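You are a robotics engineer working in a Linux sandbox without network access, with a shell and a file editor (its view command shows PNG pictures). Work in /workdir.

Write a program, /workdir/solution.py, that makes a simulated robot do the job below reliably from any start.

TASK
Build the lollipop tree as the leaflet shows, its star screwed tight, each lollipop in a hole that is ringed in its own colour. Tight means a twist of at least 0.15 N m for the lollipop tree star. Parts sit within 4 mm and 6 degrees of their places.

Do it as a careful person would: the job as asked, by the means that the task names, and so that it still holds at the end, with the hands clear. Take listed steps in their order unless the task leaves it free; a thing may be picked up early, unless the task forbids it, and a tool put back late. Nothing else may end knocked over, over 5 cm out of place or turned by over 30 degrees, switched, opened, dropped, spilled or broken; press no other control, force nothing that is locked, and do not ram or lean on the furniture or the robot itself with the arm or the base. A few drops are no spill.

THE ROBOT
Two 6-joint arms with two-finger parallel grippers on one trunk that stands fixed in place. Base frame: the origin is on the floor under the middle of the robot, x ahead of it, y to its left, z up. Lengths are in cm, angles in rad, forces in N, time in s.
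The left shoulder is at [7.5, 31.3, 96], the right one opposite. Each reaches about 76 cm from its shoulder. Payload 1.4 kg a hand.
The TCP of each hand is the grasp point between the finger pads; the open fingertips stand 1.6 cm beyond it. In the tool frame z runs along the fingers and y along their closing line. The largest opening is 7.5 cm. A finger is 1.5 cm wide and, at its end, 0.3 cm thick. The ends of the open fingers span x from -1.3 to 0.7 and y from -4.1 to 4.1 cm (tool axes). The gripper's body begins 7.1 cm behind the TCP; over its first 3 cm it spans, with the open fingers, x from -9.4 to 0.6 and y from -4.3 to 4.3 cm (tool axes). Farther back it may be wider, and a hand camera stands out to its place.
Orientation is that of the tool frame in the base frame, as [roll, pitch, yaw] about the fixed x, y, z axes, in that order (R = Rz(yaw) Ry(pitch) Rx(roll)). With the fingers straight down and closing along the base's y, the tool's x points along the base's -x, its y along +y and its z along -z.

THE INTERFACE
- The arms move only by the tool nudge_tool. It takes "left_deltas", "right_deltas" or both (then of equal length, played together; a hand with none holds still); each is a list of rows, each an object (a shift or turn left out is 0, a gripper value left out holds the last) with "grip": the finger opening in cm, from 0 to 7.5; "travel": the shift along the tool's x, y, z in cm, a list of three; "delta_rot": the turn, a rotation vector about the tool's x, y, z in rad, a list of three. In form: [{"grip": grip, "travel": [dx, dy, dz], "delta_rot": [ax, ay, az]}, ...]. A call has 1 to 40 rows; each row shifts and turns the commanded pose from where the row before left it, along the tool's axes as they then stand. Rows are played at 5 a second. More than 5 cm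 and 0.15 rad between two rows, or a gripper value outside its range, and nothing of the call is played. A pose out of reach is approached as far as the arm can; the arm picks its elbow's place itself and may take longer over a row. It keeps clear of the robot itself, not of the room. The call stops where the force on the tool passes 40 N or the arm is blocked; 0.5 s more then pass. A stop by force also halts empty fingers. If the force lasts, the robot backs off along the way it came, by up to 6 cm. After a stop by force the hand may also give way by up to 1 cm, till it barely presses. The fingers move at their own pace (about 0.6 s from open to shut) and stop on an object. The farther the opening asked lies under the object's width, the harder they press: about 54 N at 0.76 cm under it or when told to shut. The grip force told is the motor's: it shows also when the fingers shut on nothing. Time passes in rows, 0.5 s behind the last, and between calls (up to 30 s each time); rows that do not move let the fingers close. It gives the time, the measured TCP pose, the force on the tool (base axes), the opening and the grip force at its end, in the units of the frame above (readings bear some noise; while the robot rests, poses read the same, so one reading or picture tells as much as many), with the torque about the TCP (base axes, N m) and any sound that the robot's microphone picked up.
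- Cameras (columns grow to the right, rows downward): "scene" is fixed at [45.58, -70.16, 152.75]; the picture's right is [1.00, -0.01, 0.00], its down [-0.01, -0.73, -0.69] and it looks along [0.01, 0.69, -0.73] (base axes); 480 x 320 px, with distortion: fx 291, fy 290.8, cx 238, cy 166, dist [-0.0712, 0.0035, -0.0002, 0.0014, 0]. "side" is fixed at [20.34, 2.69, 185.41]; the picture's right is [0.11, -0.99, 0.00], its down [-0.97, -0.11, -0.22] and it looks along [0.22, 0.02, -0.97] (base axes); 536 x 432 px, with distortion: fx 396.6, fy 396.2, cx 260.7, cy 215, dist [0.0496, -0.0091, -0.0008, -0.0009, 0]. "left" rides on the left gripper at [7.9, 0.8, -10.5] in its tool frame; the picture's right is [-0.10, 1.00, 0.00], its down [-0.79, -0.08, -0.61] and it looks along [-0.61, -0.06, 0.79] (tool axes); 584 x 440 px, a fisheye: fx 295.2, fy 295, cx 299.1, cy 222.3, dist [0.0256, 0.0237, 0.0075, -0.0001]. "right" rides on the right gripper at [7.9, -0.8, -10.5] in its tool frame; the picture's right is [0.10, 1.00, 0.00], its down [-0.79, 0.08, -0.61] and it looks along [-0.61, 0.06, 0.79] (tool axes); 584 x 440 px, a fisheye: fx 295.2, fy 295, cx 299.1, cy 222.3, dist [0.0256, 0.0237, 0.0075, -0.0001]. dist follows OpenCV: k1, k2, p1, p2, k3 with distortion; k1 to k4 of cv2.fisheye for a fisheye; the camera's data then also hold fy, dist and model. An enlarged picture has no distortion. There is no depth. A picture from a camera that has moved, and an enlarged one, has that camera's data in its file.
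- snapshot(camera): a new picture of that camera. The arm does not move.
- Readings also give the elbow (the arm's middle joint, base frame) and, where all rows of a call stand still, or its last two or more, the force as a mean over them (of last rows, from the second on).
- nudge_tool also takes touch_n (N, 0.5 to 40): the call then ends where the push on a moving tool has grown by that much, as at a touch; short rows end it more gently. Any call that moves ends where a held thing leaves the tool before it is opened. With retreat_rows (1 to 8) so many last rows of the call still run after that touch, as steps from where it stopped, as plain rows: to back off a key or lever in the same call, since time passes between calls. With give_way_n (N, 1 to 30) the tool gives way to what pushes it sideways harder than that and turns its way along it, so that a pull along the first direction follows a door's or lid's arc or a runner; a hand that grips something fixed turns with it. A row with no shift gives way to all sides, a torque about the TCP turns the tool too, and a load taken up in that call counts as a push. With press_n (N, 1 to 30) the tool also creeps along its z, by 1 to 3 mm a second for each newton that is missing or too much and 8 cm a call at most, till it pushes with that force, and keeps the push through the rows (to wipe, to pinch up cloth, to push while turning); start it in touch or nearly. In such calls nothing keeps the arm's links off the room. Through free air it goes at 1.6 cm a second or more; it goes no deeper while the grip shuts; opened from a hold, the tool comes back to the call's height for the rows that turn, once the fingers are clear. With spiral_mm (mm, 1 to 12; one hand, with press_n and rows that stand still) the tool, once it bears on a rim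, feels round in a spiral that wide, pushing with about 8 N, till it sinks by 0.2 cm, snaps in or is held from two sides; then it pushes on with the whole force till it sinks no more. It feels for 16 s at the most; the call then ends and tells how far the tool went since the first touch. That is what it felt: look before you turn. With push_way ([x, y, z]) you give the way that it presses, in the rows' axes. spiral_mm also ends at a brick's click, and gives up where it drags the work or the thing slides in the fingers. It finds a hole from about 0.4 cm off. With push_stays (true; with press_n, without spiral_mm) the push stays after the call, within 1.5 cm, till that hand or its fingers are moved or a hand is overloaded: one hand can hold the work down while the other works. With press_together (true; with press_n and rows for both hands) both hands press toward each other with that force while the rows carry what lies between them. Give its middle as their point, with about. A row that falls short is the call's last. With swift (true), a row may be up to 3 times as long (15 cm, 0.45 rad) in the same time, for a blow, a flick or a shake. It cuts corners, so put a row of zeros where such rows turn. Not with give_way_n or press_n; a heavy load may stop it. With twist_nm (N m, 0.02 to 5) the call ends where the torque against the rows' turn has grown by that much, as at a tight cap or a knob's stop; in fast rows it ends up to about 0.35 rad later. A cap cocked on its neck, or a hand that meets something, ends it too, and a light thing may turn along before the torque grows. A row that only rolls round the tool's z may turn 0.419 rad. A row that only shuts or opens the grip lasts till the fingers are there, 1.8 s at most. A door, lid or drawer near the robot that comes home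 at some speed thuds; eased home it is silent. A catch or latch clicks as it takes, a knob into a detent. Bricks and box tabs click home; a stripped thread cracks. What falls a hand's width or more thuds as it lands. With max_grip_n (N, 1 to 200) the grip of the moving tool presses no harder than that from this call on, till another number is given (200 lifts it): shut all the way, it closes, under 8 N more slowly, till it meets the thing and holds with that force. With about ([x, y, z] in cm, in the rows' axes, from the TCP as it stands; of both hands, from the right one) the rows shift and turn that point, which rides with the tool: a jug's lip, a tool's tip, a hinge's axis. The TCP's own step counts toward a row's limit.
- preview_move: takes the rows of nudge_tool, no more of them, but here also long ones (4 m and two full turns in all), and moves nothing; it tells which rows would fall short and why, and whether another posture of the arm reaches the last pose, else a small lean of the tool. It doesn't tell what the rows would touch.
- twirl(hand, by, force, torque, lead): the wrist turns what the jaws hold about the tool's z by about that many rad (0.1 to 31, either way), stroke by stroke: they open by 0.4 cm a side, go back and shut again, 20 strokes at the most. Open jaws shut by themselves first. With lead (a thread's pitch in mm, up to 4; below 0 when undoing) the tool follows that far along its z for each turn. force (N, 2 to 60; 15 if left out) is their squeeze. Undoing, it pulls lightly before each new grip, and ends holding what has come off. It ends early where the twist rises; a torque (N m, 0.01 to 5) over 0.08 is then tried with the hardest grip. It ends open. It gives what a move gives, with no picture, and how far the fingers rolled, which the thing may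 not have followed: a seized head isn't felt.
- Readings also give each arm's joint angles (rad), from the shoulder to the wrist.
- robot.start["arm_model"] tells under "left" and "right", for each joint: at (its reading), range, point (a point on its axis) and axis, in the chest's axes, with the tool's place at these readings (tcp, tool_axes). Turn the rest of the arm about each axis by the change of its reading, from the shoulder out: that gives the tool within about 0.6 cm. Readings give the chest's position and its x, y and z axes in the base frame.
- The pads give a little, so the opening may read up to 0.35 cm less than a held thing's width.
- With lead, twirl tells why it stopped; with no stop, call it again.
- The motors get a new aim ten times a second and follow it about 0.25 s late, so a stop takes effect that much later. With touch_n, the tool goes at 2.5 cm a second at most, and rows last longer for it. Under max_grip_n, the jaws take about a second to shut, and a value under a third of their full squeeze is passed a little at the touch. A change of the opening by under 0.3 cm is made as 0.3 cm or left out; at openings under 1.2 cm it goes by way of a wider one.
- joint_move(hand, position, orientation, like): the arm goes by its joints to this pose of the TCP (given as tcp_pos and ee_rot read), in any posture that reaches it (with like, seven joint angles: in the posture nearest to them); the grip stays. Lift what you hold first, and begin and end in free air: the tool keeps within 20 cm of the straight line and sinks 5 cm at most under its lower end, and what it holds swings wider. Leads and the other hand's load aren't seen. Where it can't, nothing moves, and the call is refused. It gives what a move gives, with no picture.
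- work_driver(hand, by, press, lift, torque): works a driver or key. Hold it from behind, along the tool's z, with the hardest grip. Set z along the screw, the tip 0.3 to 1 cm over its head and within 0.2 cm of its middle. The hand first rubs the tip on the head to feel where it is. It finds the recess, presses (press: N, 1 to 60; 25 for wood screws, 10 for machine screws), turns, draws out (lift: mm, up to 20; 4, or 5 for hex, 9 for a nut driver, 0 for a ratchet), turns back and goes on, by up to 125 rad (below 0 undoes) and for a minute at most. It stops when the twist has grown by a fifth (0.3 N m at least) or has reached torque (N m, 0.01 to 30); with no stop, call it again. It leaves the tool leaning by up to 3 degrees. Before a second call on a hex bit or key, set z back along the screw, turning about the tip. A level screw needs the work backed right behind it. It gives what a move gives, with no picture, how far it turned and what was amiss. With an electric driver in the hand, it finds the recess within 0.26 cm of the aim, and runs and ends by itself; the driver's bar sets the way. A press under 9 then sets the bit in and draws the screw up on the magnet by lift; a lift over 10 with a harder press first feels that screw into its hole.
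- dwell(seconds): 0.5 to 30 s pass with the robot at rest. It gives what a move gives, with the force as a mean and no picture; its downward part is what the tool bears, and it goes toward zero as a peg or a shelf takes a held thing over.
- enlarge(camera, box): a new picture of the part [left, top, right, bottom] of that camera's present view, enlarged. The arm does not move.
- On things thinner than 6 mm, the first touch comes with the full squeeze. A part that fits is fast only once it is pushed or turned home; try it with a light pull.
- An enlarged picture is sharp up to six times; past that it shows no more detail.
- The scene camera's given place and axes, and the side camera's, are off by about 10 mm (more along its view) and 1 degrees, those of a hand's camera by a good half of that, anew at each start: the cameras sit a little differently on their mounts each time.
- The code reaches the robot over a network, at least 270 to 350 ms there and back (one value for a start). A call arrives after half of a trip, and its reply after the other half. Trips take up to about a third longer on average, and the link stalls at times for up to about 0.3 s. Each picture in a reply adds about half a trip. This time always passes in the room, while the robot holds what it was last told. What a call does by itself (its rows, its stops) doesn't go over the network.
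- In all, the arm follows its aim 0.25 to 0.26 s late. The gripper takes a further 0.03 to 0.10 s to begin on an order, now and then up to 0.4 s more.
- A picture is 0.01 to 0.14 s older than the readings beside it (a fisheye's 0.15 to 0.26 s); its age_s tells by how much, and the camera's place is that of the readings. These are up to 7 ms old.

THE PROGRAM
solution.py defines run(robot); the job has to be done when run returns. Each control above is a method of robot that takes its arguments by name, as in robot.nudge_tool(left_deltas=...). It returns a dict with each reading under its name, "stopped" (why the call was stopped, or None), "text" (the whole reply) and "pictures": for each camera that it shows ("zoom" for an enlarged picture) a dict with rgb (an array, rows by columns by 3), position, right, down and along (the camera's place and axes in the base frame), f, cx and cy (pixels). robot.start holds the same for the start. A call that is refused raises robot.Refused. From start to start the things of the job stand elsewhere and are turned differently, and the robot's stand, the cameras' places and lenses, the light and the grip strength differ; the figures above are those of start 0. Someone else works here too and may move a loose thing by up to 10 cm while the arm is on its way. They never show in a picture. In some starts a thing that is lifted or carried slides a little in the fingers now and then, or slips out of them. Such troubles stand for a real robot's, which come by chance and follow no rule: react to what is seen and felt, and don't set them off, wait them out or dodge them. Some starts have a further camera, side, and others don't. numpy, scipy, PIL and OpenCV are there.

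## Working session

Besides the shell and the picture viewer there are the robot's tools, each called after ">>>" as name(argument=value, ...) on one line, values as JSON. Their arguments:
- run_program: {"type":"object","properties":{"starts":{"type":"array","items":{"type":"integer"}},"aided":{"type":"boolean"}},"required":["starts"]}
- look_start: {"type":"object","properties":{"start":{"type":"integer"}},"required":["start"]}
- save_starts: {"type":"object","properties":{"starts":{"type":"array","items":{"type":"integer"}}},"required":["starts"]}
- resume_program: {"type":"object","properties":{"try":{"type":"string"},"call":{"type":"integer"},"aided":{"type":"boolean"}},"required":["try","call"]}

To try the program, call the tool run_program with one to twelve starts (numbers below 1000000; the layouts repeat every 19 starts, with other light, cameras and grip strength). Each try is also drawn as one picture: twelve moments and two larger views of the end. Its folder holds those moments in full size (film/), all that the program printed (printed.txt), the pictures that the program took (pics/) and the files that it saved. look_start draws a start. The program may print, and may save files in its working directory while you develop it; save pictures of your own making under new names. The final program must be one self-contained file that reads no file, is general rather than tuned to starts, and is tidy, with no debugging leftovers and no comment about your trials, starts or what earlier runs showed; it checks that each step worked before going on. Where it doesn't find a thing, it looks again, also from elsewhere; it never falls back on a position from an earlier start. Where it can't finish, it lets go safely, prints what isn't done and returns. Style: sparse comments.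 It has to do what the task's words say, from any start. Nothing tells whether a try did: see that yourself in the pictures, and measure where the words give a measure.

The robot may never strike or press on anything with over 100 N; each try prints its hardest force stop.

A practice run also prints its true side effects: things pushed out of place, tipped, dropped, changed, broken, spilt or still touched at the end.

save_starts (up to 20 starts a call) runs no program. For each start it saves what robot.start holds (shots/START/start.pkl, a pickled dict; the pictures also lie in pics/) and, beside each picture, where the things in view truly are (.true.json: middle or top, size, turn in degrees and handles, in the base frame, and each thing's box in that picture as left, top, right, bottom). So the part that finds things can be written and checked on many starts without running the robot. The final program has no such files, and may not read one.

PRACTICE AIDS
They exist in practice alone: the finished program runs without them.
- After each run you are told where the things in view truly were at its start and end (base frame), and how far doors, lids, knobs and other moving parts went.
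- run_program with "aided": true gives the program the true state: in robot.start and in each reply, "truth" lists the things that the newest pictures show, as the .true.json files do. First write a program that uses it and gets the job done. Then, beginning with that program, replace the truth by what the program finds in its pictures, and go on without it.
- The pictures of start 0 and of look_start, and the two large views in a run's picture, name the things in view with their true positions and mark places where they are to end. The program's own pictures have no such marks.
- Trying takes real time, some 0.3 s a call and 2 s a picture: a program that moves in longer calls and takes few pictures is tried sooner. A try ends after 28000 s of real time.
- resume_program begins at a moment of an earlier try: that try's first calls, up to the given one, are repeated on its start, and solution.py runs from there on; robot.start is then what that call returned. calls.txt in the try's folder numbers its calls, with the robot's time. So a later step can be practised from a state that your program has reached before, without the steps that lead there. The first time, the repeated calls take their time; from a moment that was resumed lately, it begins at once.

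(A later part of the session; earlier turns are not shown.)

>>> run_program(starts=[3,4,8,14,17,18], aided=true)

```text
start 3: the program ran to its end; ended at 4064 s after 2492 calls; force stops 0; side effects: none; picture: runs/060_start3/film.png
truly, at the start (base frame, cm): lollipop tree trunk middle [33.9, 25.9, 82.9], turned -30.0 degrees; lollipop tree upper tier middle [34.9, 42.2, 76.4], turned 60.0 degrees; lollipop tree bead middle [38.0, -11.0, 76.2], turned -90.0 degrees; red ball lollipop middle [57.3, 46.8, 76.2], turned -114.0 degrees; orange ball lollipop middle [56.6, -17.4, 79.3], turned -90.0 degrees; green ball lollipop middle [44.3, -32.2, 76.2], turned 90.0 degrees; blue ball lollipop middle [42.7, 27.3, 76.2], turned 25.0 degrees; purple ball lollipop middle [56.6, -23.4, 79.3], turned -90.0 degrees; red ball lollipop middle [59.4, 26.6, 76.2], turned 18.0 degrees; orange ball lollipop middle [53.2, 39.0, 76.2], turned 10.0 degrees; green ball lollipop middle [59.5, -32.9, 76.2], turned -15.0 degrees; blue ball lollipop middle [56.6, 31.4, 79.3], turned -90.0 degrees; purple ball lollipop middle [47.3, 51.3, 76.2], turned -50.0 degrees; pink ball lollipop middle [49.6, -11.5, 79.3], turned -90.0 degrees; pink ball lollipop middle [46.8, 42.5, 76.2], turned 72.0 degrees; pink ball lollipop middle [56.4, -11.4, 79.3], turned -90.0 degrees
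truly, at the end (base frame, cm): lollipop tree trunk middle [48.5, 7.0, 83.6], turned -92.0 degrees; lollipop tree upper tier middle [48.5, 7.0, 86.5], turned 88.0 degrees; lollipop tree bead middle [48.5, 7.1, 89.4], turned -92.0 degrees; red ball lollipop middle [57.6, 6.8, 80.0], turned 171.0 degrees; orange ball lollipop middle [55.9, 1.7, 80.0], turned -56.0 degrees; green ball lollipop middle [45.6, 15.7, 80.0], turned -139.0 degrees; blue ball lollipop middle [45.4, -1.1, 80.0], turned 52.0 degrees; purple ball lollipop middle [41.6, 1.7, 80.0], turned -55.0 degrees; red ball lollipop middle [39.3, 7.1, 80.0], turned -157.0 degrees; orange ball lollipop middle [41.2, 12.0, 80.0], turned 5.0 degrees; green ball lollipop middle [50.9, -1.5, 80.0], turned 168.0 degrees; blue ball lollipop middle [51.4, 15.7, 80.0], turned -131.0 degrees; purple ball lollipop middle [55.4, 11.9, 80.0], turned 112.0 degrees; pink ball lollipop middle [51.5, 10.4, 89.7], turned -69.0 degrees; pink ball lollipop middle [45.1, 3.9, 89.7], turned -168.0 degrees; pink ball lollipop middle [45.3, 10.5, 89.7], turned -70.0 degrees
The lollipop tree is built.

start 4: the program ran to its end; ended at 3344 s after 1975 calls; force stops 0; side effects: none; picture: runs/060_start4/film.png
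truly, at the start (base frame, cm): lollipop tree trunk middle [38.0, 20.0, 83.0], turned -90.0 degrees; lollipop tree upper tier middle [36.7, 30.1, 76.4], turned 99.0 degrees; lollipop tree bead middle [38.0, -16.0, 76.2], turned -90.0 degrees; red ball lollipop middle [70.7, 32.7, 74.9], turned 162.0 degrees; orange ball lollipop middle [56.6, -22.4, 79.3], turned -90.0 degrees; green ball lollipop middle [49.4, -28.6, 79.3], turned -90.0 degrees; blue ball lollipop middle [60.5, 43.4, 75.3], turned 99.0 degrees; purple ball lollipop middle [54.7, -39.7, 76.2], turned -109.0 degrees; red ball lollipop middle [61.2, 24.0, 75.3], turned 131.0 degrees; orange ball lollipop middle [41.6, 43.4, 75.3], turned -160.0 degrees; green ball lollipop middle [60.8, -39.1, 76.2], turned -118.0 degrees; blue ball lollipop middle [56.6, 26.4, 79.3], turned -90.0 degrees; purple ball lollipop middle [47.5, 40.8, 76.2], turned 49.0 degrees; pink ball lollipop middle [49.6, -16.5, 79.3], turned -90.0 degrees; pink ball lollipop middle [53.9, 44.7, 76.2], turned -24.0 degrees; pink ball lollipop middle [56.4, -16.4, 79.3], turned -90.0 degrees
truly, at the end (base frame, cm): lollipop tree trunk middle [48.4, 2.1, 83.6], turned -93.0 degrees; lollipop tree upper tier middle [48.4, 2.1, 86.5], turned -3.0 degrees; lollipop tree bead middle [48.5, 2.1, 89.4], turned -56.0 degrees; red ball lollipop middle [56.9, 2.0, 80.0], turned -158.0 degrees; orange ball lollipop middle [55.2, -3.5, 80.0], turned -60.0 degrees; green ball lollipop middle [51.3, -6.2, 80.0], turned -66.0 degrees; blue ball lollipop middle [45.4, -6.6, 80.0], turned -42.0 degrees; purple ball lollipop middle [56.0, 7.3, 80.0], turned -168.0 degrees; red ball lollipop middle [39.4, 2.4, 80.0], turned 91.0 degrees; orange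 ball lollipop middle [41.3, 7.7, 80.0], turned 66.0 degrees; green ball lollipop middle [46.3, 10.6, 80.0], turned -51.0 degrees; blue ball lollipop middle [51.0, 10.4, 80.0], turned -132.0 degrees; purple ball lollipop middle [41.0, -3.1, 80.0], turned -108.0 degrees; pink ball lollipop middle [51.8, 5.0, 89.7], turned -71.0 degrees; pink ball lollipop middle [44.9, -1.2, 89.7], turned 20.0 degrees; pink ball lollipop middle [45.2, 5.5, 89.7], turned -81.0 degrees
The lollipop tree is built.

start 8: the program ran to its end; ended at 2327 s after 1385 calls; force stops 0; side effects: none; picture: runs/060_start8/film.png
truly, at the start (base frame, cm): lollipop tree trunk middle [36.4, 22.4, 82.9], turned 42.0 degrees; lollipop tree upper tier middle [27.5, 33.0, 76.4], turned -90.0 degrees; lollipop tree bead middle [32.3, -38.0, 76.2], turned 16.0 degrees; red ball lollipop middle [38.2, 39.7, 76.2], turned 160.0 degrees; orange ball lollipop middle [48.2, -40.6, 75.3], turned -38.0 degrees; green ball lollipop middle [39.4, -28.6, 79.3], turned -90.0 degrees; blue ball lollipop middle [21.3, 23.4, 76.2], turned 167.0 degrees; purple ball lollipop middle [40.0, -39.3, 76.2], turned 138.0 degrees; red ball lollipop middle [45.5, 8.8, 78.0], turned -161.0 degrees; orange ball lollipop middle [39.2, 46.2, 75.3], turned 134.0 degrees; green ball lollipop middle [46.6, -34.4, 79.3], turned -90.0 degrees; blue ball lollipop middle [46.7, 42.2, 76.2], turned -112.0 degrees; purple ball lollipop middle [37.6, 33.1, 76.2], turned 160.0 degrees; pink ball lollipop middle [39.6, -16.5, 79.3], turned -90.0 degrees; pink ball lollipop middle [29.5, 43.7, 75.3], turned 175.0 degrees; pink ball lollipop middle [46.4, -16.4, 79.3], turned -90.0 degrees
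truly, at the end (base frame, cm): lollipop tree trunk middle [38.4, 2.0, 83.6], turned 1.0 degrees; lollipop tree upper tier middle [38.5, 2.0, 86.5], turned -179.0 degrees; lollipop tree bead middle [38.5, 2.0, 89.4], turned 114.0 degrees; red ball lollipop middle [29.3, 2.2, 80.0], turned -111.0 degrees; orange ball lollipop middle [45.7, -3.5, 80.0], turned 180.0 degrees; green ball lollipop middle [41.1, -6.8, 80.0], turned -55.0 degrees; blue ball lollipop middle [40.9, 10.4, 80.0], turned 4.0 degrees; purple ball lollipop middle [45.4, 7.2, 80.0], turned -137.0 degrees; red ball lollipop middle [47.6, 1.7, 80.0], turned 57.0 degrees; orange ball lollipop middle [31.1, 7.5, 80.0], turned 119.0 degrees; green ball lollipop middle [35.6, 10.3, 80.0], turned -72.0 degrees; blue ball lollipop middle [35.6, -6.7, 80.0], turned 148.0 degrees; purple ball lollipop middle [31.0, -2.8, 80.0], turned 111.0 degrees; pink ball lollipop middle [41.7, 5.1, 89.7], turned -108.0 degrees; pink ball lollipop middle [35.1, -1.3, 89.7], turned 99.0 degrees; pink ball lollipop middle [35.1, 5.0, 89.7], turned -72.0 degrees
The lollipop tree is built.

start 14: the program ran to its end; ended at 2675 s after 1583 calls; force stops 0; side effects: none; picture: runs/060_start14/film.png
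truly, at the start (base frame, cm): lollipop tree trunk middle [39.4, 37.8, 76.4], turned -180.0 degrees; lollipop tree upper tier middle [32.4, 46.1, 76.4], turned 135.0 degrees; lollipop tree bead middle [38.0, -11.0, 76.2], turned -90.0 degrees; red ball lollipop middle [58.1, 55.1, 75.3], turned -111.0 degrees; orange ball lollipop middle [56.6, -17.4, 79.3], turned -90.0 degrees; green ball lollipop middle [49.4, -23.6, 79.3], turned -90.0 degrees; blue ball lollipop middle [64.7, 24.2, 75.3], turned 38.0 degrees; purple ball lollipop middle [48.3, -31.8, 76.2], turned 107.0 degrees; red ball lollipop middle [64.4, 31.0, 75.3], turned -7.0 degrees; orange ball lollipop middle [47.6, 39.0, 76.2], turned -55.0 degrees; green ball lollipop middle [56.4, -33.0, 76.2], turned 94.0 degrees; blue ball lollipop middle [51.7, 48.0, 76.2], turned -74.0 degrees; purple ball lollipop middle [53.6, 35.9, 76.2], turned -14.0 degrees; pink ball lollipop middle [49.6, -11.5, 79.3], turned -90.0 degrees; pink ball lollipop middle [33.2, 33.6, 76.2], turned -157.0 degrees; pink ball lollipop middle [56.4, -11.4, 79.3], turned -90.0 degrees
truly, at the end (base frame, cm): lollipop tree trunk middle [48.5, 7.0, 83.6], turned -93.0 degrees; lollipop tree upper tier middle [48.5, 7.0, 86.5], turned 177.0 degrees; lollipop tree bead middle [48.5, 7.0, 89.4], turned -84.0 degrees; red ball lollipop middle [57.3, 7.3, 80.0], turned -44.0 degrees; orange ball lollipop middle [56.0, 1.7, 80.0], turned -85.0 degrees; green ball lollipop middle [51.5, -1.2, 80.0], turned -88.0 degrees; blue ball lollipop middle [45.6, -1.6, 80.0], turned -149.0 degrees; purple ball lollipop middle [55.9, 12.3, 80.0], turned 170.0 degrees; red ball lollipop middle [39.3, 7.1, 80.0], turned 161.0 degrees; orange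 ball lollipop middle [41.1, 12.3, 80.0], turned -88.0 degrees; green ball lollipop middle [45.7, 15.7, 80.0], turned -5.0 degrees; blue ball lollipop middle [51.3, 15.7, 80.0], turned 5.0 degrees; purple ball lollipop middle [41.1, 1.6, 80.0], turned -155.0 degrees; pink ball lollipop middle [51.9, 9.8, 89.7], turned -103.0 degrees; pink ball lollipop middle [45.1, 4.1, 89.7], turned -42.0 degrees; pink ball lollipop middle [45.6, 10.3, 89.7], turned -71.0 degrees
The lollipop tree is built.

start 17: the program ran to its end; ended at 2276 s after 1310 calls; force stops 0; side effects: none; picture: runs/060_start17/film.png
truly, at the start (base frame, cm): lollipop tree trunk middle [33.0, 25.0, 83.0], turned -90.0 degrees; lollipop tree upper tier middle [30.2, 39.4, 76.4], turned -97.0 degrees; lollipop tree bead middle [33.0, -11.0, 76.2], turned -90.0 degrees; red ball lollipop middle [49.6, 43.8, 76.2], turned 177.0 degrees; orange ball lollipop middle [51.6, -17.4, 79.3], turned -90.0 degrees; green ball lollipop middle [59.3, -38.3, 72.5], turned -27.0 degrees; blue ball lollipop middle [37.5, 28.5, 76.2], turned 178.0 degrees; purple ball lollipop middle [44.1, -31.4, 76.2], turned 163.0 degrees; red ball lollipop middle [56.4, 34.2, 76.2], turned -169.0 degrees; orange ball lollipop middle [41.0, 43.4, 76.2], turned 109.0 degrees; green ball lollipop middle [51.6, -29.4, 79.3], turned -90.0 degrees; blue ball lollipop middle [47.4, 38.6, 76.2], turned -168.0 degrees; purple ball lollipop middle [48.2, 51.5, 75.3], turned 110.0 degrees; pink ball lollipop middle [44.6, -11.5, 79.3], turned -90.0 degrees; pink ball lollipop middle [40.1, 51.1, 75.3], turned 139.0 degrees; pink ball lollipop middle [51.4, -11.4, 79.3], turned -90.0 degrees
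truly, at the end (base frame, cm): lollipop tree trunk middle [43.3, 6.9, 83.6], turned -92.0 degrees; lollipop tree upper tier middle [43.3, 6.9, 86.5], turned 177.0 degrees; lollipop tree bead middle [43.4, 6.9, 89.4], turned -48.0 degrees; red ball lollipop middle [34.2, 7.1, 80.0], turned -62.0 degrees; orange ball lollipop middle [50.3, 1.3, 80.0], turned -39.0 degrees; green ball lollipop middle [59.3, -38.3, 72.5], turned -27.0 degrees; blue ball lollipop middle [45.9, 15.7, 80.0], turned -4.0 degrees; purple ball lollipop middle [50.9, 11.9, 80.0], turned -94.0 degrees; red ball lollipop middle [52.5, 6.5, 80.0], turned -40.0 degrees; orange ball lollipop middle [36.5, 12.4, 80.0], turned 30.0 degrees; green ball lollipop middle [45.8, -1.9, 80.0], turned -38.0 degrees; blue ball lollipop middle [40.1, -1.6, 80.0], turned -120.0 degrees; purple ball lollipop middle [35.8, 1.6, 80.0], turned 57.0 degrees; pink ball lollipop middle [46.7, 10.4, 89.7], turned -98.0 degrees; pink ball lollipop middle [39.9, 3.2, 89.7], turned 21.0 degrees; pink ball lollipop middle [40.2, 10.7, 89.7], turned -51.0 degrees
Not done: red (askew), purple (askew), blue (askew), green (askew), green (missing), blue (askew), pink (askew), pink (askew), pink (askew), pink (askew)

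start 18: the program ran to its end; ended at 2329 s after 1425 calls; force stops 0; side effects: none; picture: runs/060_start18/film.png
truly, at the start (base frame, cm): lollipop tree trunk middle [57.0, 25.8, 82.0], turned -115.0 degrees; lollipop tree upper tier middle [31.1, 47.3, 76.4], turned -23.0 degrees; lollipop tree bead middle [42.6, -33.4, 76.2], turned 2.0 degrees; red ball lollipop middle [42.6, 51.5, 75.3], turned -38.0 degrees; orange ball lollipop middle [51.6, -17.4, 79.3], turned -90.0 degrees; green ball lollipop middle [44.4, -23.6, 79.3], turned -90.0 degrees; blue ball lollipop middle [24.8, 26.1, 76.2], turned -173.0 degrees; purple ball lollipop middle [51.8, -32.8, 76.2], turned -47.0 degrees; red ball lollipop middle [41.6, 25.7, 76.2], turned -15.0 degrees; orange ball lollipop middle [52.9, 48.8, 76.2], turned 52.0 degrees; green ball lollipop middle [35.1, -32.0, 76.2], turned 103.0 degrees; blue ball lollipop middle [51.6, 31.4, 79.3], turned -90.0 degrees; purple ball lollipop middle [48.9, 36.7, 76.2], turned -166.0 degrees; pink ball lollipop middle [44.6, -11.5, 79.3], turned -90.0 degrees; pink ball lollipop middle [39.9, 35.8, 76.2], turned -158.0 degrees; pink ball lollipop middle [51.4, -11.4, 79.3], turned -90.0 degrees
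truly, at the end (base frame, cm): lollipop tree trunk middle [43.4, 7.0, 83.6], turned -92.0 degrees; lollipop tree upper tier middle [43.4, 7.0, 86.5], turned -3.0 degrees; lollipop tree bead middle [43.4, 7.0, 89.4], turned 53.0 degrees; red ball lollipop middle [52.2, 6.5, 80.0], turned -119.0 degrees; orange ball lollipop middle [50.9, 1.6, 80.0], turned -59.0 degrees; green ball lollipop middle [46.1, -1.7, 80.0], turned -82.0 degrees; blue ball lollipop middle [40.5, -1.7, 80.0], turned -112.0 degrees; purple ball lollipop middle [50.9, 12.2, 80.0], turned 179.0 degrees; red ball lollipop middle [34.3, 7.1, 80.0], turned -41.0 degrees; orange ball lollipop middle [36.2, 11.9, 80.0], turned 7.0 degrees; green ball lollipop middle [40.6, 15.6, 80.0], turned 159.0 degrees; blue ball lollipop middle [46.3, 15.6, 80.0], turned -124.0 degrees; purple ball lollipop middle [36.5, 2.1, 80.0], turned -19.0 degrees; pink ball lollipop middle [46.8, 9.9, 89.7], turned -98.0 degrees; pink ball lollipop middle [40.1, 3.9, 89.7], turned -56.0 degrees; pink ball lollipop middle [40.3, 10.2, 89.7], turned -68.0 degrees
The lollipop tree is built.
```

```bash
cd /workdir; for r in 3 4 8 14 17 18; do echo == $r; grep -E "TROUBLE|ROUND|ROOM|GONE|OPEN|   stop|bound" runs/060_start$r/log.txt | sed 's/  */ /g' | cut -c1-150; grep END runs/060_start$r/log.txt | tr -d "(),'[]"; done
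```

```text
== 3
457 stop right stopped in row 3 (right hand): the torque grew by the amount asked; the commanded pose is now the measured one [47.82 6.66 95.35] [2.2 
1236 ROUND 7 True ['green', 'blue', 'orange', 'purple', 'pink', 'pink', 'pink', 'pink'] 2045.5
1611 ROUND 6 True ['pink', 'pink'] 2649.3
1777 ROUND 5 True ['pink', 'pink'] 2895.2
1855 TROUBLE Trouble('the right arm finds no way') 
2008 ROUND 4 True ['pink', 'pink', 'pink'] 3266.1
2208 ROUND 3 True ['pink', 'pink'] 3568.5
2385 ROUND 2 True ['red', 'pink'] 3860.8
2387 TROUBLE Trouble('the left arm finds no way') 
2447 ROUND 1 True ['green'] 3969.9
2490 ROUND 0 True [] 4057.7
2492 END 4064.1 lol 0 lol 0 lol 0 red 5 ora 6 gre 6 blu 6 pur 5 red 6 ora 5 gre 5 blu 6 pur 6 pin 6 pin 0 pin 1
== 4
452 stop right stopped in row 3 (right hand): the torque grew by the amount asked; the commanded pose is now the measured one [49.15 2.62 94.98] [2.5 
558 TROUBLE Lost('the red lollipop got lost') 
651 TROUBLE hand-over missed
927 TROUBLE hand-over missed
1025 TROUBLE hand-over missed
1060 OPEN red [-8.8 0. 0. ] 1784.1
1210 stop right stopped in row 1 (right hand): the held thing left the tool; the commanded pose is now the measured one [ 57.39 -16.31 85.25] [0. 0.4 
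1210 TROUBLE Lost('the pink lollipop got lost') 
1354 ROUND 7 True ['orange', 'blue', 'green', 'orange', 'purple', 'pink', 'pink', 'pink', 'pink'] 2308.7
1610 ROUND 6 True ['green', 'pink'] 2738.6
1706 ROUND 5 True ['blue', 'pink', 'pink'] 2898.3
1911 ROUND 4 True ['pink'] 3238.2
1973 ROUND 3 True [] 3335.9
1975 END 3343.5 lol 0 lol 0 lol 0 red 6 ora 6 gre 5 blu 6 pur 6 red 5 ora 5 gre 6 blu 6 pur 5 pin 1 pin 2 pin 2
== 8
550 TROUBLE hand-over missed
558 TROUBLE hand-over missed
1204 ROUND 7 True ['blue', 'green', 'blue', 'pink', 'pink', 'pink', 'pink'] 2024.4
1383 ROUND 6 True [] 2321.5
1385 END 2327.3 lol 0 lol 0 lol 0 red 6 ora 5 gre 6 blu 6 pur 5 red 6 ora 6 gre 5 blu 5 pur 5 pin 2 pin 2 pin 1
== 14
291 stop left astray [50.78 11.15 98.49] [-11.6 -2.4 -6.5] 2.97
293 stop left astray [ 24.28 37.94 108.82] [2.2 0.6 1.1] 2.97
491 stop right stopped in row 3 (right hand): the torque grew by the amount asked; the commanded pose is now the measured one [46.16 8.23 95.67] [2.2 
920 TROUBLE hand-over missed
1225 ROUND 7 True ['green', 'orange', 'red', 'pink', 'pink', 'pink', 'pink'] 2074.5
1492 ROUND 6 True ['pink'] 2504.7
1581 ROUND 5 True [] 2668.7
1583 END 2675.2 lol 0 lol 0 lol 0 red 5 ora 5 gre 5 blu 5 pur 5 red 6 ora 5 gre 6 blu 6 pur 5 pin 2 pin 1 pin 2
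== 17
633 bound [-0.45 -0.18 0.24] [1.04 0.4 2.39] [ 6.5 0.9 -4.1]
634 bound [-0.36 -0.13 0.3 ] [1.8 0.86 2.33] [ 3.9 -0.8 -6.1]
635 bound [-0.84 -0.45 0.27] [0.83 0.29 2.36] [ 7.6 2.5 -8.1]
636 bound [-0.5 -0.5 1.12] [1.71 0.38 1.51] [-7.2 -0.9 -1.6]
637 bound [-0.58 -0.26 1.22] [1.15 1.17 1.41] [ 3.1 -1.5 -1.3]
752 OPEN green [-2.72 8.37 0. ] 1230.8
985 OPEN green [-2.72 8.37 0. ] 1606.2
1198 OPEN green [-2.72 8.37 0. ] 1978.4
1198 OPEN green [-2.72 8.37 0. ] 1978.4
1230 OPEN green [-2.72 8.37 0. ] 2064.4
1230 OPEN green [-2.72 8.37 0. ] 2064.4
1256 OPEN green [-2.72 8.37 0. ] 2139.1
1256 OPEN green [-2.72 8.37 0. ] 2139.1
1282 OPEN green [-2.72 8.37 0. ] 2193.6
1282 OPEN green [-2.72 8.37 0. ] 2193.6
1310 END 2275.6 lol 0 lol 0 lol 0 red 6 ora 5 gre 32 blu 8 pur 7 red 7 ora 6 gre 7 blu 7 pur 6 pin 7 pin 8 pin 7
== 18
570 bound [-0.25 -0.01 0.35] [0.86 0.15 2.33] [ 6.3 0.3 -2.7]
571 bound [-0.06 0. 0.36] [1.67 0.17 2.32] [-6. -0.3 -4.8]
572 bound [-0.24 -0.01 2.24] [0.16 0.13 0.44] [ 5.7 0.4 -0.9]
1085 ROUND 7 True ['orange', 'purple', 'red', 'pink', 'pink', 'pink', 'pink'] 1729.3
1337 ROUND 6 True ['pink'] 2142.4
1377 ROUND 5 True ['blue'] 2229.9
1423 ROUND 4 True [] 2322.3
1425 END 2328.9 lol 0 lol 0 lol 0 red 6 ora 6 gre 5 blu 5 pur 5 red 5 ora 5 gre 5 blu 5 pur 5 pin 2 pin 0 pin 2
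```

>>> look_start(start=17)

```text
clock: 0.0
left_tcp_pos: [31.09, 24.17, 97.22]
left_ee_rot: [-3.138, -0.003, 3.141]
left_ft_force: [0.7, 0.4, -0.4]
left_torque: [0.02, 0.01, -0.02]
left_grip_width: 7.5
left_finger_force: 0.0
left_joint angles: [0.192, 0.112, 0.0, 1.74, 1.293, 1.566, 0.192]
left_elbow: [10.89, 29.09, 122.22]
right_tcp_pos: [29.98, -39.87, 96.84]
right_ee_rot: [-3.129, -0.004, 3.14]
right_ft_force: [0.7, -0.1, 0.5]
right_torque: [-0.05, 0.01, -0.04]
right_grip_width: 7.5
right_finger_force: 0.0
right_joint angles: [-0.328, 0.108, 0.0, 1.758, 1.274, 1.583, -0.326]
right_elbow: [10.6, -31.61, 122.19]
chest position: [-0.0, 0.0, 96.01]
chest axes: [[1.0, 0.0, 0.0], [0.0, 1.0, 0.0], [0.0, 0.0, 1.0]]
pictures: runs/061_start17/pics/000_scene.png, runs/061_start17/pics/000_right.png, runs/061_start17/pics/000_left.png, runs/061_start17/pics/000_side.png
```

```bash
cd /workdir; grep -E "found|OPEN" runs/060_start17/log.txt | sed 's/  */ /g' | cut -c1-150 | head -30; cat dev/p4.py
```

```text
752 OPEN green [-2.72 8.37 0. ] 1230.8
985 OPEN green [-2.72 8.37 0. ] 1606.2
1198 OPEN green [-2.72 8.37 0. ] 1978.4
1198 OPEN green [-2.72 8.37 0. ] 1978.4
1230 OPEN green [-2.72 8.37 0. ] 2064.4
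1230 OPEN green [-2.72 8.37 0. ] 2064.4
1256 OPEN green [-2.72 8.37 0. ] 2139.1
1256 OPEN green [-2.72 8.37 0. ] 2139.1
1282 OPEN green [-2.72 8.37 0. ] 2193.6
1282 OPEN green [-2.72 8.37 0. ] 2193.6


# ---------------------------------------------------------------- obstacles and paths

FAR = 3.0


class Solid:
    """A box or an upright cylinder with half sizes, grown by pad."""

    def __init__(self, T, half, pad=0.0, cylinder=False):
        self.T, self.half, self.pad, self.cylinder = T, np.array(half, float), pad, cylinder

    def moved(self, T):
        return Solid(T @ self.T, self.half, self.pad, self.cylinder)

    def distance(self, points):
        local = np.abs((points - at(self.T)) @ self.T[:3, :3])
        out = np.stack([norm(local[..., :2]), local[..., 2]], -1) - self.half[1:] if self.cylinder else local - self.half
        return norm(np.maximum(out, 0)) + np.minimum(out.max(-1), 0) - self.pad


def block(low, high):
    return Solid(pose(np.add(low, high) / 2), np.subtract(high, low) / 2)


def drum(radius, z0, z1):
    return Solid(pose((z0 + z1) / 2 * Z), (radius, radius, (z1 - z0) / 2), cylinder=True)


def post(z0, z1):
    return block((-SQUARE / 2, -SQUARE / 2, z0), (SQUARE / 2, SQUARE / 2, z1))


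SOLIDS = {
    'lollipop': [Solid(pose(), (0, 0, 0), BALL), drum(STICK, -TIP, 0)],
    'trunk': [drum(1.5, 0, BODY), post(-PEG, SHAFT), drum(0.3, SHAFT, ROD)],
    'tier': [drum(6, 0, DISC), drum(1.65, 0, HUB)],
    'bead': [drum(1.4, 0, BEAD)],
    'star': [drum(1.4, 0, 1.5), drum(0.9, 1.5, 2.75), drum(1.3, -0.56, 0.56).moved(pose(3.26 * Z) @ turn(X, PI / 2))]
            + [block((-0.2, -0.56, 0), (0.2, 0.56, 2.2)).moved(pose(3.26 * Z) @ turn(Y, k * 2 * PI / 5)) for k in range(5)],
}
FILLING = {
    'lollipop': np.vstack([[0, 0, 0, BALL], beads((0, 0, -1.6), (0, 0, 0.25 - TIP), 0.35, 0.25, 11)]),
    'trunk': np.vstack([beads((0, 0, 1.2), (0, 0, BODY - 1.2), 1.6, 1.6, 6), beads((0, 0, -0.8), (0, 0, SHAFT - 0.8), 0.85, 0.85, 11),
                        beads((0, 0, SHAFT), (0, 0, ROD - 0.3), 0.35, 0.35, 6)]),
    'tier': np.vstack([np.c_[np.r_[circle(24, 5.1, 0.93), circle(12, 3.3, 0.93)], np.full(36, 1.0)], [0, 0, 1.5, 1.65]]),
    'bead': np.c_[tube(0.7, 0.7, BEAD - 0.7, 6), np.full(12, 0.75)],
    'star': np.vstack([np.c_[circle(6, 0.7, 0.75), np.full(6, 0.75)], [[0, 0, 3.26, 1.1]],
                       [[1.7 * np.sin(a), 0, 3.26 + 1.7 * np.cos(a), 0.65] for a in np.arange(5) * 2 * PI / 5]]),
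}


def solids_of(thing, T=None):
    return [s.moved(thing.T if T is None else T) for s in SOLIDS[thing.kind]]


def gaps(balls, solids, others=None):
    """For each sphere, the gap to the nearest solid or other sphere, up to FAR."""
    flat = np.nan_to_num(balls.reshape(-1, 4))
    gap = np.full(len(flat), FAR)
    low, high = (flat[:, :3] - flat[:, 3:] - FAR).T.copy(), (flat[:, :3] + flat[:, 3:] + FAR).T.copy()
    lowest, highest = low.min(1, initial=np.inf), high.max(1, initial=-np.inf)

    def near(a, b):
        if (a > highest).any() or (b < lowest).any():
            return []
        k = np.flatnonzero((low[2] < b[2]) & (low[1] < b[1]) & (high[1] > a[1]))
        return k[(low[0, k] < b[0]) & (high[0, k] > a[0]) & (high[2, k] > a[2])]

    for solid in solids:
        extent = np.abs(solid.T[:3, :3]) @ solid.half + solid.pad
        k = near(at(solid.T) - extent, at(solid.T) + extent)
        if len(k):
            gap[k] = np.minimum(gap[k], solid.distance(flat[k, :3]) - flat[k, 3])
    for group in [] if others is None else np.array_split(others, len(others) // 12 + 1):
        k = near((group[:, :3] - group[:, 3:]).min(0), (group[:, :3] + group[:, 3:]).max(0))
        if len(k):
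            gap[k] = np.minimum(gap[k], (cdist(flat[k, :3], group[:, :3]) - group[:, 3]).min(1) - flat[k, 3])
    return gap.reshape(balls.shape[:-1])


class Room:
    """The two arms among the things and fixtures that are known."""

    def __init__(self, robot):
        self.arms = [Arm(robot, 'left'), Arm(robot, 'right')]
        self.random = np.random.default_rng(0)
        level = self.arms[0].shoulder[2]
        self.stand = [block((-30, -44, level - 16), (17.7, 44, level - 6)), block((-12, -7, level - 6), (6, 7, level + 90))]
        self.fixtures, self.things = [], []

    def other(self, arm):
        return self.arms[arm is self.arms[0]]

    def solids(self, skip=()):
        return self.stand + self.fixtures + [s for t in self.things if not t.holder and t not in skip for s in solids_of(t)]

    def carried(self, arm):
        return spheres(inv(arm.hold), FILLING[arm.load.kind]) if arm.load else None

    def margins(self, arm, q, width=None, skip=(), load='as held', alone=False):
        """The smallest gap around the arm at joint angles q, and the room left in that posture."""
        body, spare = arm.body(q, width, self.carried(arm) if isinstance(load, str) else load)
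        other = self.other(arm)
        others = None if alone else other.body(other.q, load=None if other.load in skip else self.carried(other))[0]
        return np.c_[gaps(body, self.solids(skip), others).min(-1), np.minimum(spare, 20 * leeway(q))]

    def clearance(self, arm, q, *details, **options):
        """The smallest gap around the arm at joint angles q; negative where they can't be taken."""
        q = np.asarray(q)
        gap = np.full(q.shape[:-1], -9.0)
        valid = leeway(q) > 0
        around, spare = self.margins(arm, q[valid].reshape(-1, 6), *details, **options).T
        gap[valid] = np.where(spare > 0, around, -9)
        return gap

    def route(self, arm, goal, width=None, direct=True, margin=1.5):
        """Joint angles that lead to the goal with room to spare, or None."""
        width = arm.width if arm.load else max(arm.width, width or 0)
        ends = np.array([arm.q, goal])
        tight = self.margins(arm, ends, width) - 0.15
        marks = lambda q: carry(arm.fk(q), [[0, 0, 1], [9, 0, -11], [-9, 0, -7]])
        if tight[1, 0] < -0.6:
            return None

        def free(a, b):
            a, b = np.broadcast_arrays(np.atleast_2d(a), np.atleast_2d(b))
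            good = np.ones(len(a), bool)
            count = int(np.abs(b - a).max() / 0.035) + 3
            for offset in range(3):
                if good.any():
                    q = (a[good] + (b - a)[good] * np.linspace(0, 1, count)[offset::3, None, None]).reshape(-1, 6)
                    away = norm(marks(q)[:, None] - marks(ends)).max(-1)
                    needed = np.minimum((tight + away[..., None] * [0.15, 0.05]).min(1), [margin, 0])
                    good[good] = (self.margins(arm, q, width) > needed).all(1).reshape(-1, good.sum()).all(0)
            return good

        if direct and free(*ends)[0]:
            return [goal]
        length = lambda a, b: np.abs(b - a).max(-1) + 0.3 * norm(b - a)
        trees = [[(0.0, [q])] for q in ends]
        for scatter in (0.2, 0.4, 0.8, 0.3, 0.6, 1.0):
            via = ends[0] + self.random.random((150, 1)) * (goal - ends[0]) + self.random.normal(0, scatter, (150, 6)) * [0.6, 0.6, 0.6, 1, 1, 1.5]
            raised = [arm.ik(pose([dx, 0, dz]) @ arm.fk(q)) for q in ends for dx in (0, -6) for dz in (4, 9, 15)]
            via = np.vstack([via, *raised, arm.rest]) if direct and scatter == 0.2 else via
            via = via[(self.clearance(arm, via, width) > margin) & (leeway(via) > 0.03)]
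            via = via[np.argsort(length(ends[0], via) + length(via, goal))][:50]
            for batch in np.array_split(via, len(via) // 10 + 1) if len(via) else []:
                grown = []
                for tree in trees:
                    tips, far = np.array([path[-1] for _, path in tree]), np.array([far for far, _ in tree])
                    onward = length(tips[:, None], batch)
                    nearest = np.argmin(onward + 0.6 * far[:, None], 0)
                    grown.append({k: (far[n] + onward[n, k], tree[n][1] + [batch[k]])
                                  for k, (n, good) in enumerate(zip(nearest, free(tips[nearest], batch))) if good})
                    tree += grown[-1].values()
                for k in sorted(set(grown[0]) & set(grown[1]), key=lambda k: grown[0][k][0] + grown[1][k][0]):
                    return grown[0][k][1][1:] + grown[1][k][1][-2::-1]
        return None

    def go(self, arm, goal, width=None):
        if not self.reach(arm, goal, width):
            raise Trouble(f'the {arm.name} arm finds no way')

    def reach(self, arm, goal, width=None, polite=True):
        """Takes the arm to joint angles, if need be after the other arm has withdrawn; False if it doesn't get there."""
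        direct = True
        for attempt in range(4 * (leeway(goal) > 0)):
            path = self.route(arm, goal, width, direct)
            if path is None and attempt == 0 and polite:
                self.park(self.other(arm))
                continue
            if path is None:
                LOG('   no route', arm.name, arm.q, goal, self.clearance(arm, [arm.q, goal]))  #D
                break
            ease = path[-1] + ([arm.q, *path][-2] - path[-1]) * min(0.5, 0.05 / (np.abs([arm.q, *path][-2] - path[-1]).max() + 1e-6))
            if arm.play([*path[:-1], ease, path[-1]], [1.0] * len(path) + [0.35], width, preview=True):
                off = norm(at(arm.T) - at(arm.fk(arm.aim)))
                LOG('   go', arm.name, len(path), at(arm.T), 'off', off) if off > 0.7 else 0  #D
                arm.aim = arm.aim + (arm.motors - arm.aim) * (1 if off > 1.2 else 0.2)
                if off < 2.5:
                    return True
            direct = False
        return False

    def park(self, arm):
        if np.abs(arm.q - arm.rest).max() > 0.1:
            self.reach(arm, arm.rest, polite=False)

    def lookouts(self, arm, targets, near, far, count=1500, width=7.5):
        """Joint angles from which the arm's camera looks down at one of the targets."""
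        rays = unit(np.c_[self.random.uniform(-0.7, 1.3, count), self.random.uniform(-1.2, 1.2, count), -np.ones(count)])
        eyes = np.atleast_2d(targets)[np.arange(count) % len(np.atleast_2d(targets))] - rays * self.random.uniform(near, far, (count, 1))
        q = arm.ik(frame(eyes, rays) @ turn(Z, self.random.uniform(-PI, PI, count)) @ turn(X, -0.33) @ inv(arm.eye))
        q = q[leeway(q) > 0.06]
        return q[self.clearance(arm, q, width) > 1.6]

    def look(self, arm, points=None, margin=2.2):
        """A picture, enlarged around the points if there are any."""
        view = arm.snapshot() if points is None else arm.zoom(points, margin)
        other = self.other(arm)
        view.others = other.body(other.q)[0]
        return view
```

```bash
cd /workdir; python - <<'E'
from PIL import Image
a=Image.open('runs/061_start17/pics/000_scene.png').convert('RGB');b=Image.open('runs/061_start17/pics/000_right.png').convert('RGB');c=Image.open('runs/061_start17/pics/000_side.png').convert('RGB')
print(a.size,b.size,c.size)
W=Image.new('RGB',(1500,900));W.paste(a.resize((900,600)),(0,0));W.paste(b,(910,0));W.paste(c,(910,450));W.save('a.png')
E
python - <<'E'
import pickle,glob,json
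for s in range(19):
    L=[]
    for f in glob.glob(f'/workdir/shots/*/pics/*.true.json')+glob.glob('/workdir/shots/*/*.true.json'):
        pass
import os
print(len(glob.glob('/workdir/shots/*')))
seen={}
for d in sorted(glob.glob('/workdir/shots/*'),key=lambda d:int(os.path.basename(d))):
    s=int(os.path.basename(d))
    for f in glob.glob(d+'/**/*.true.json',recursive=True):
        j=json.load(open(f))
        j=j if isinstance(j,list) else j.get('things',j)
        for x in j:
            c=x.get('centre') or x.get('middle')
            if c and c[2]<74.95: seen.setdefault(s,set()).add((x['name'][:6],tuple(c),x.get('tilt')))
print(sorted(int(os.path.basename(d)) for d in glob.glob('/workdir/shots/*')))
for s in seen: print(s,s%19,seen[s])
E
```

```text
(480, 320) (584, 440) (536, 432)
18
[0, 1, 2, 3, 4, 5, 6, 7, 8, 9, 10, 11, 13, 14, 15, 16, 17, 18]
0 0 {('red ba', (63.5, 37.2, 74.9), 81)}
1 1 {('red ba', (69.5, 17.5, 74.9), 81)}
4 4 {('red ba', (70.7, 32.7, 74.9), 81)}
9 9 {('pink b', (54.4, 60.8, 74.9), 81)}
17 17 {('green ', (59.3, -38.3, 72.5), 32)}
```

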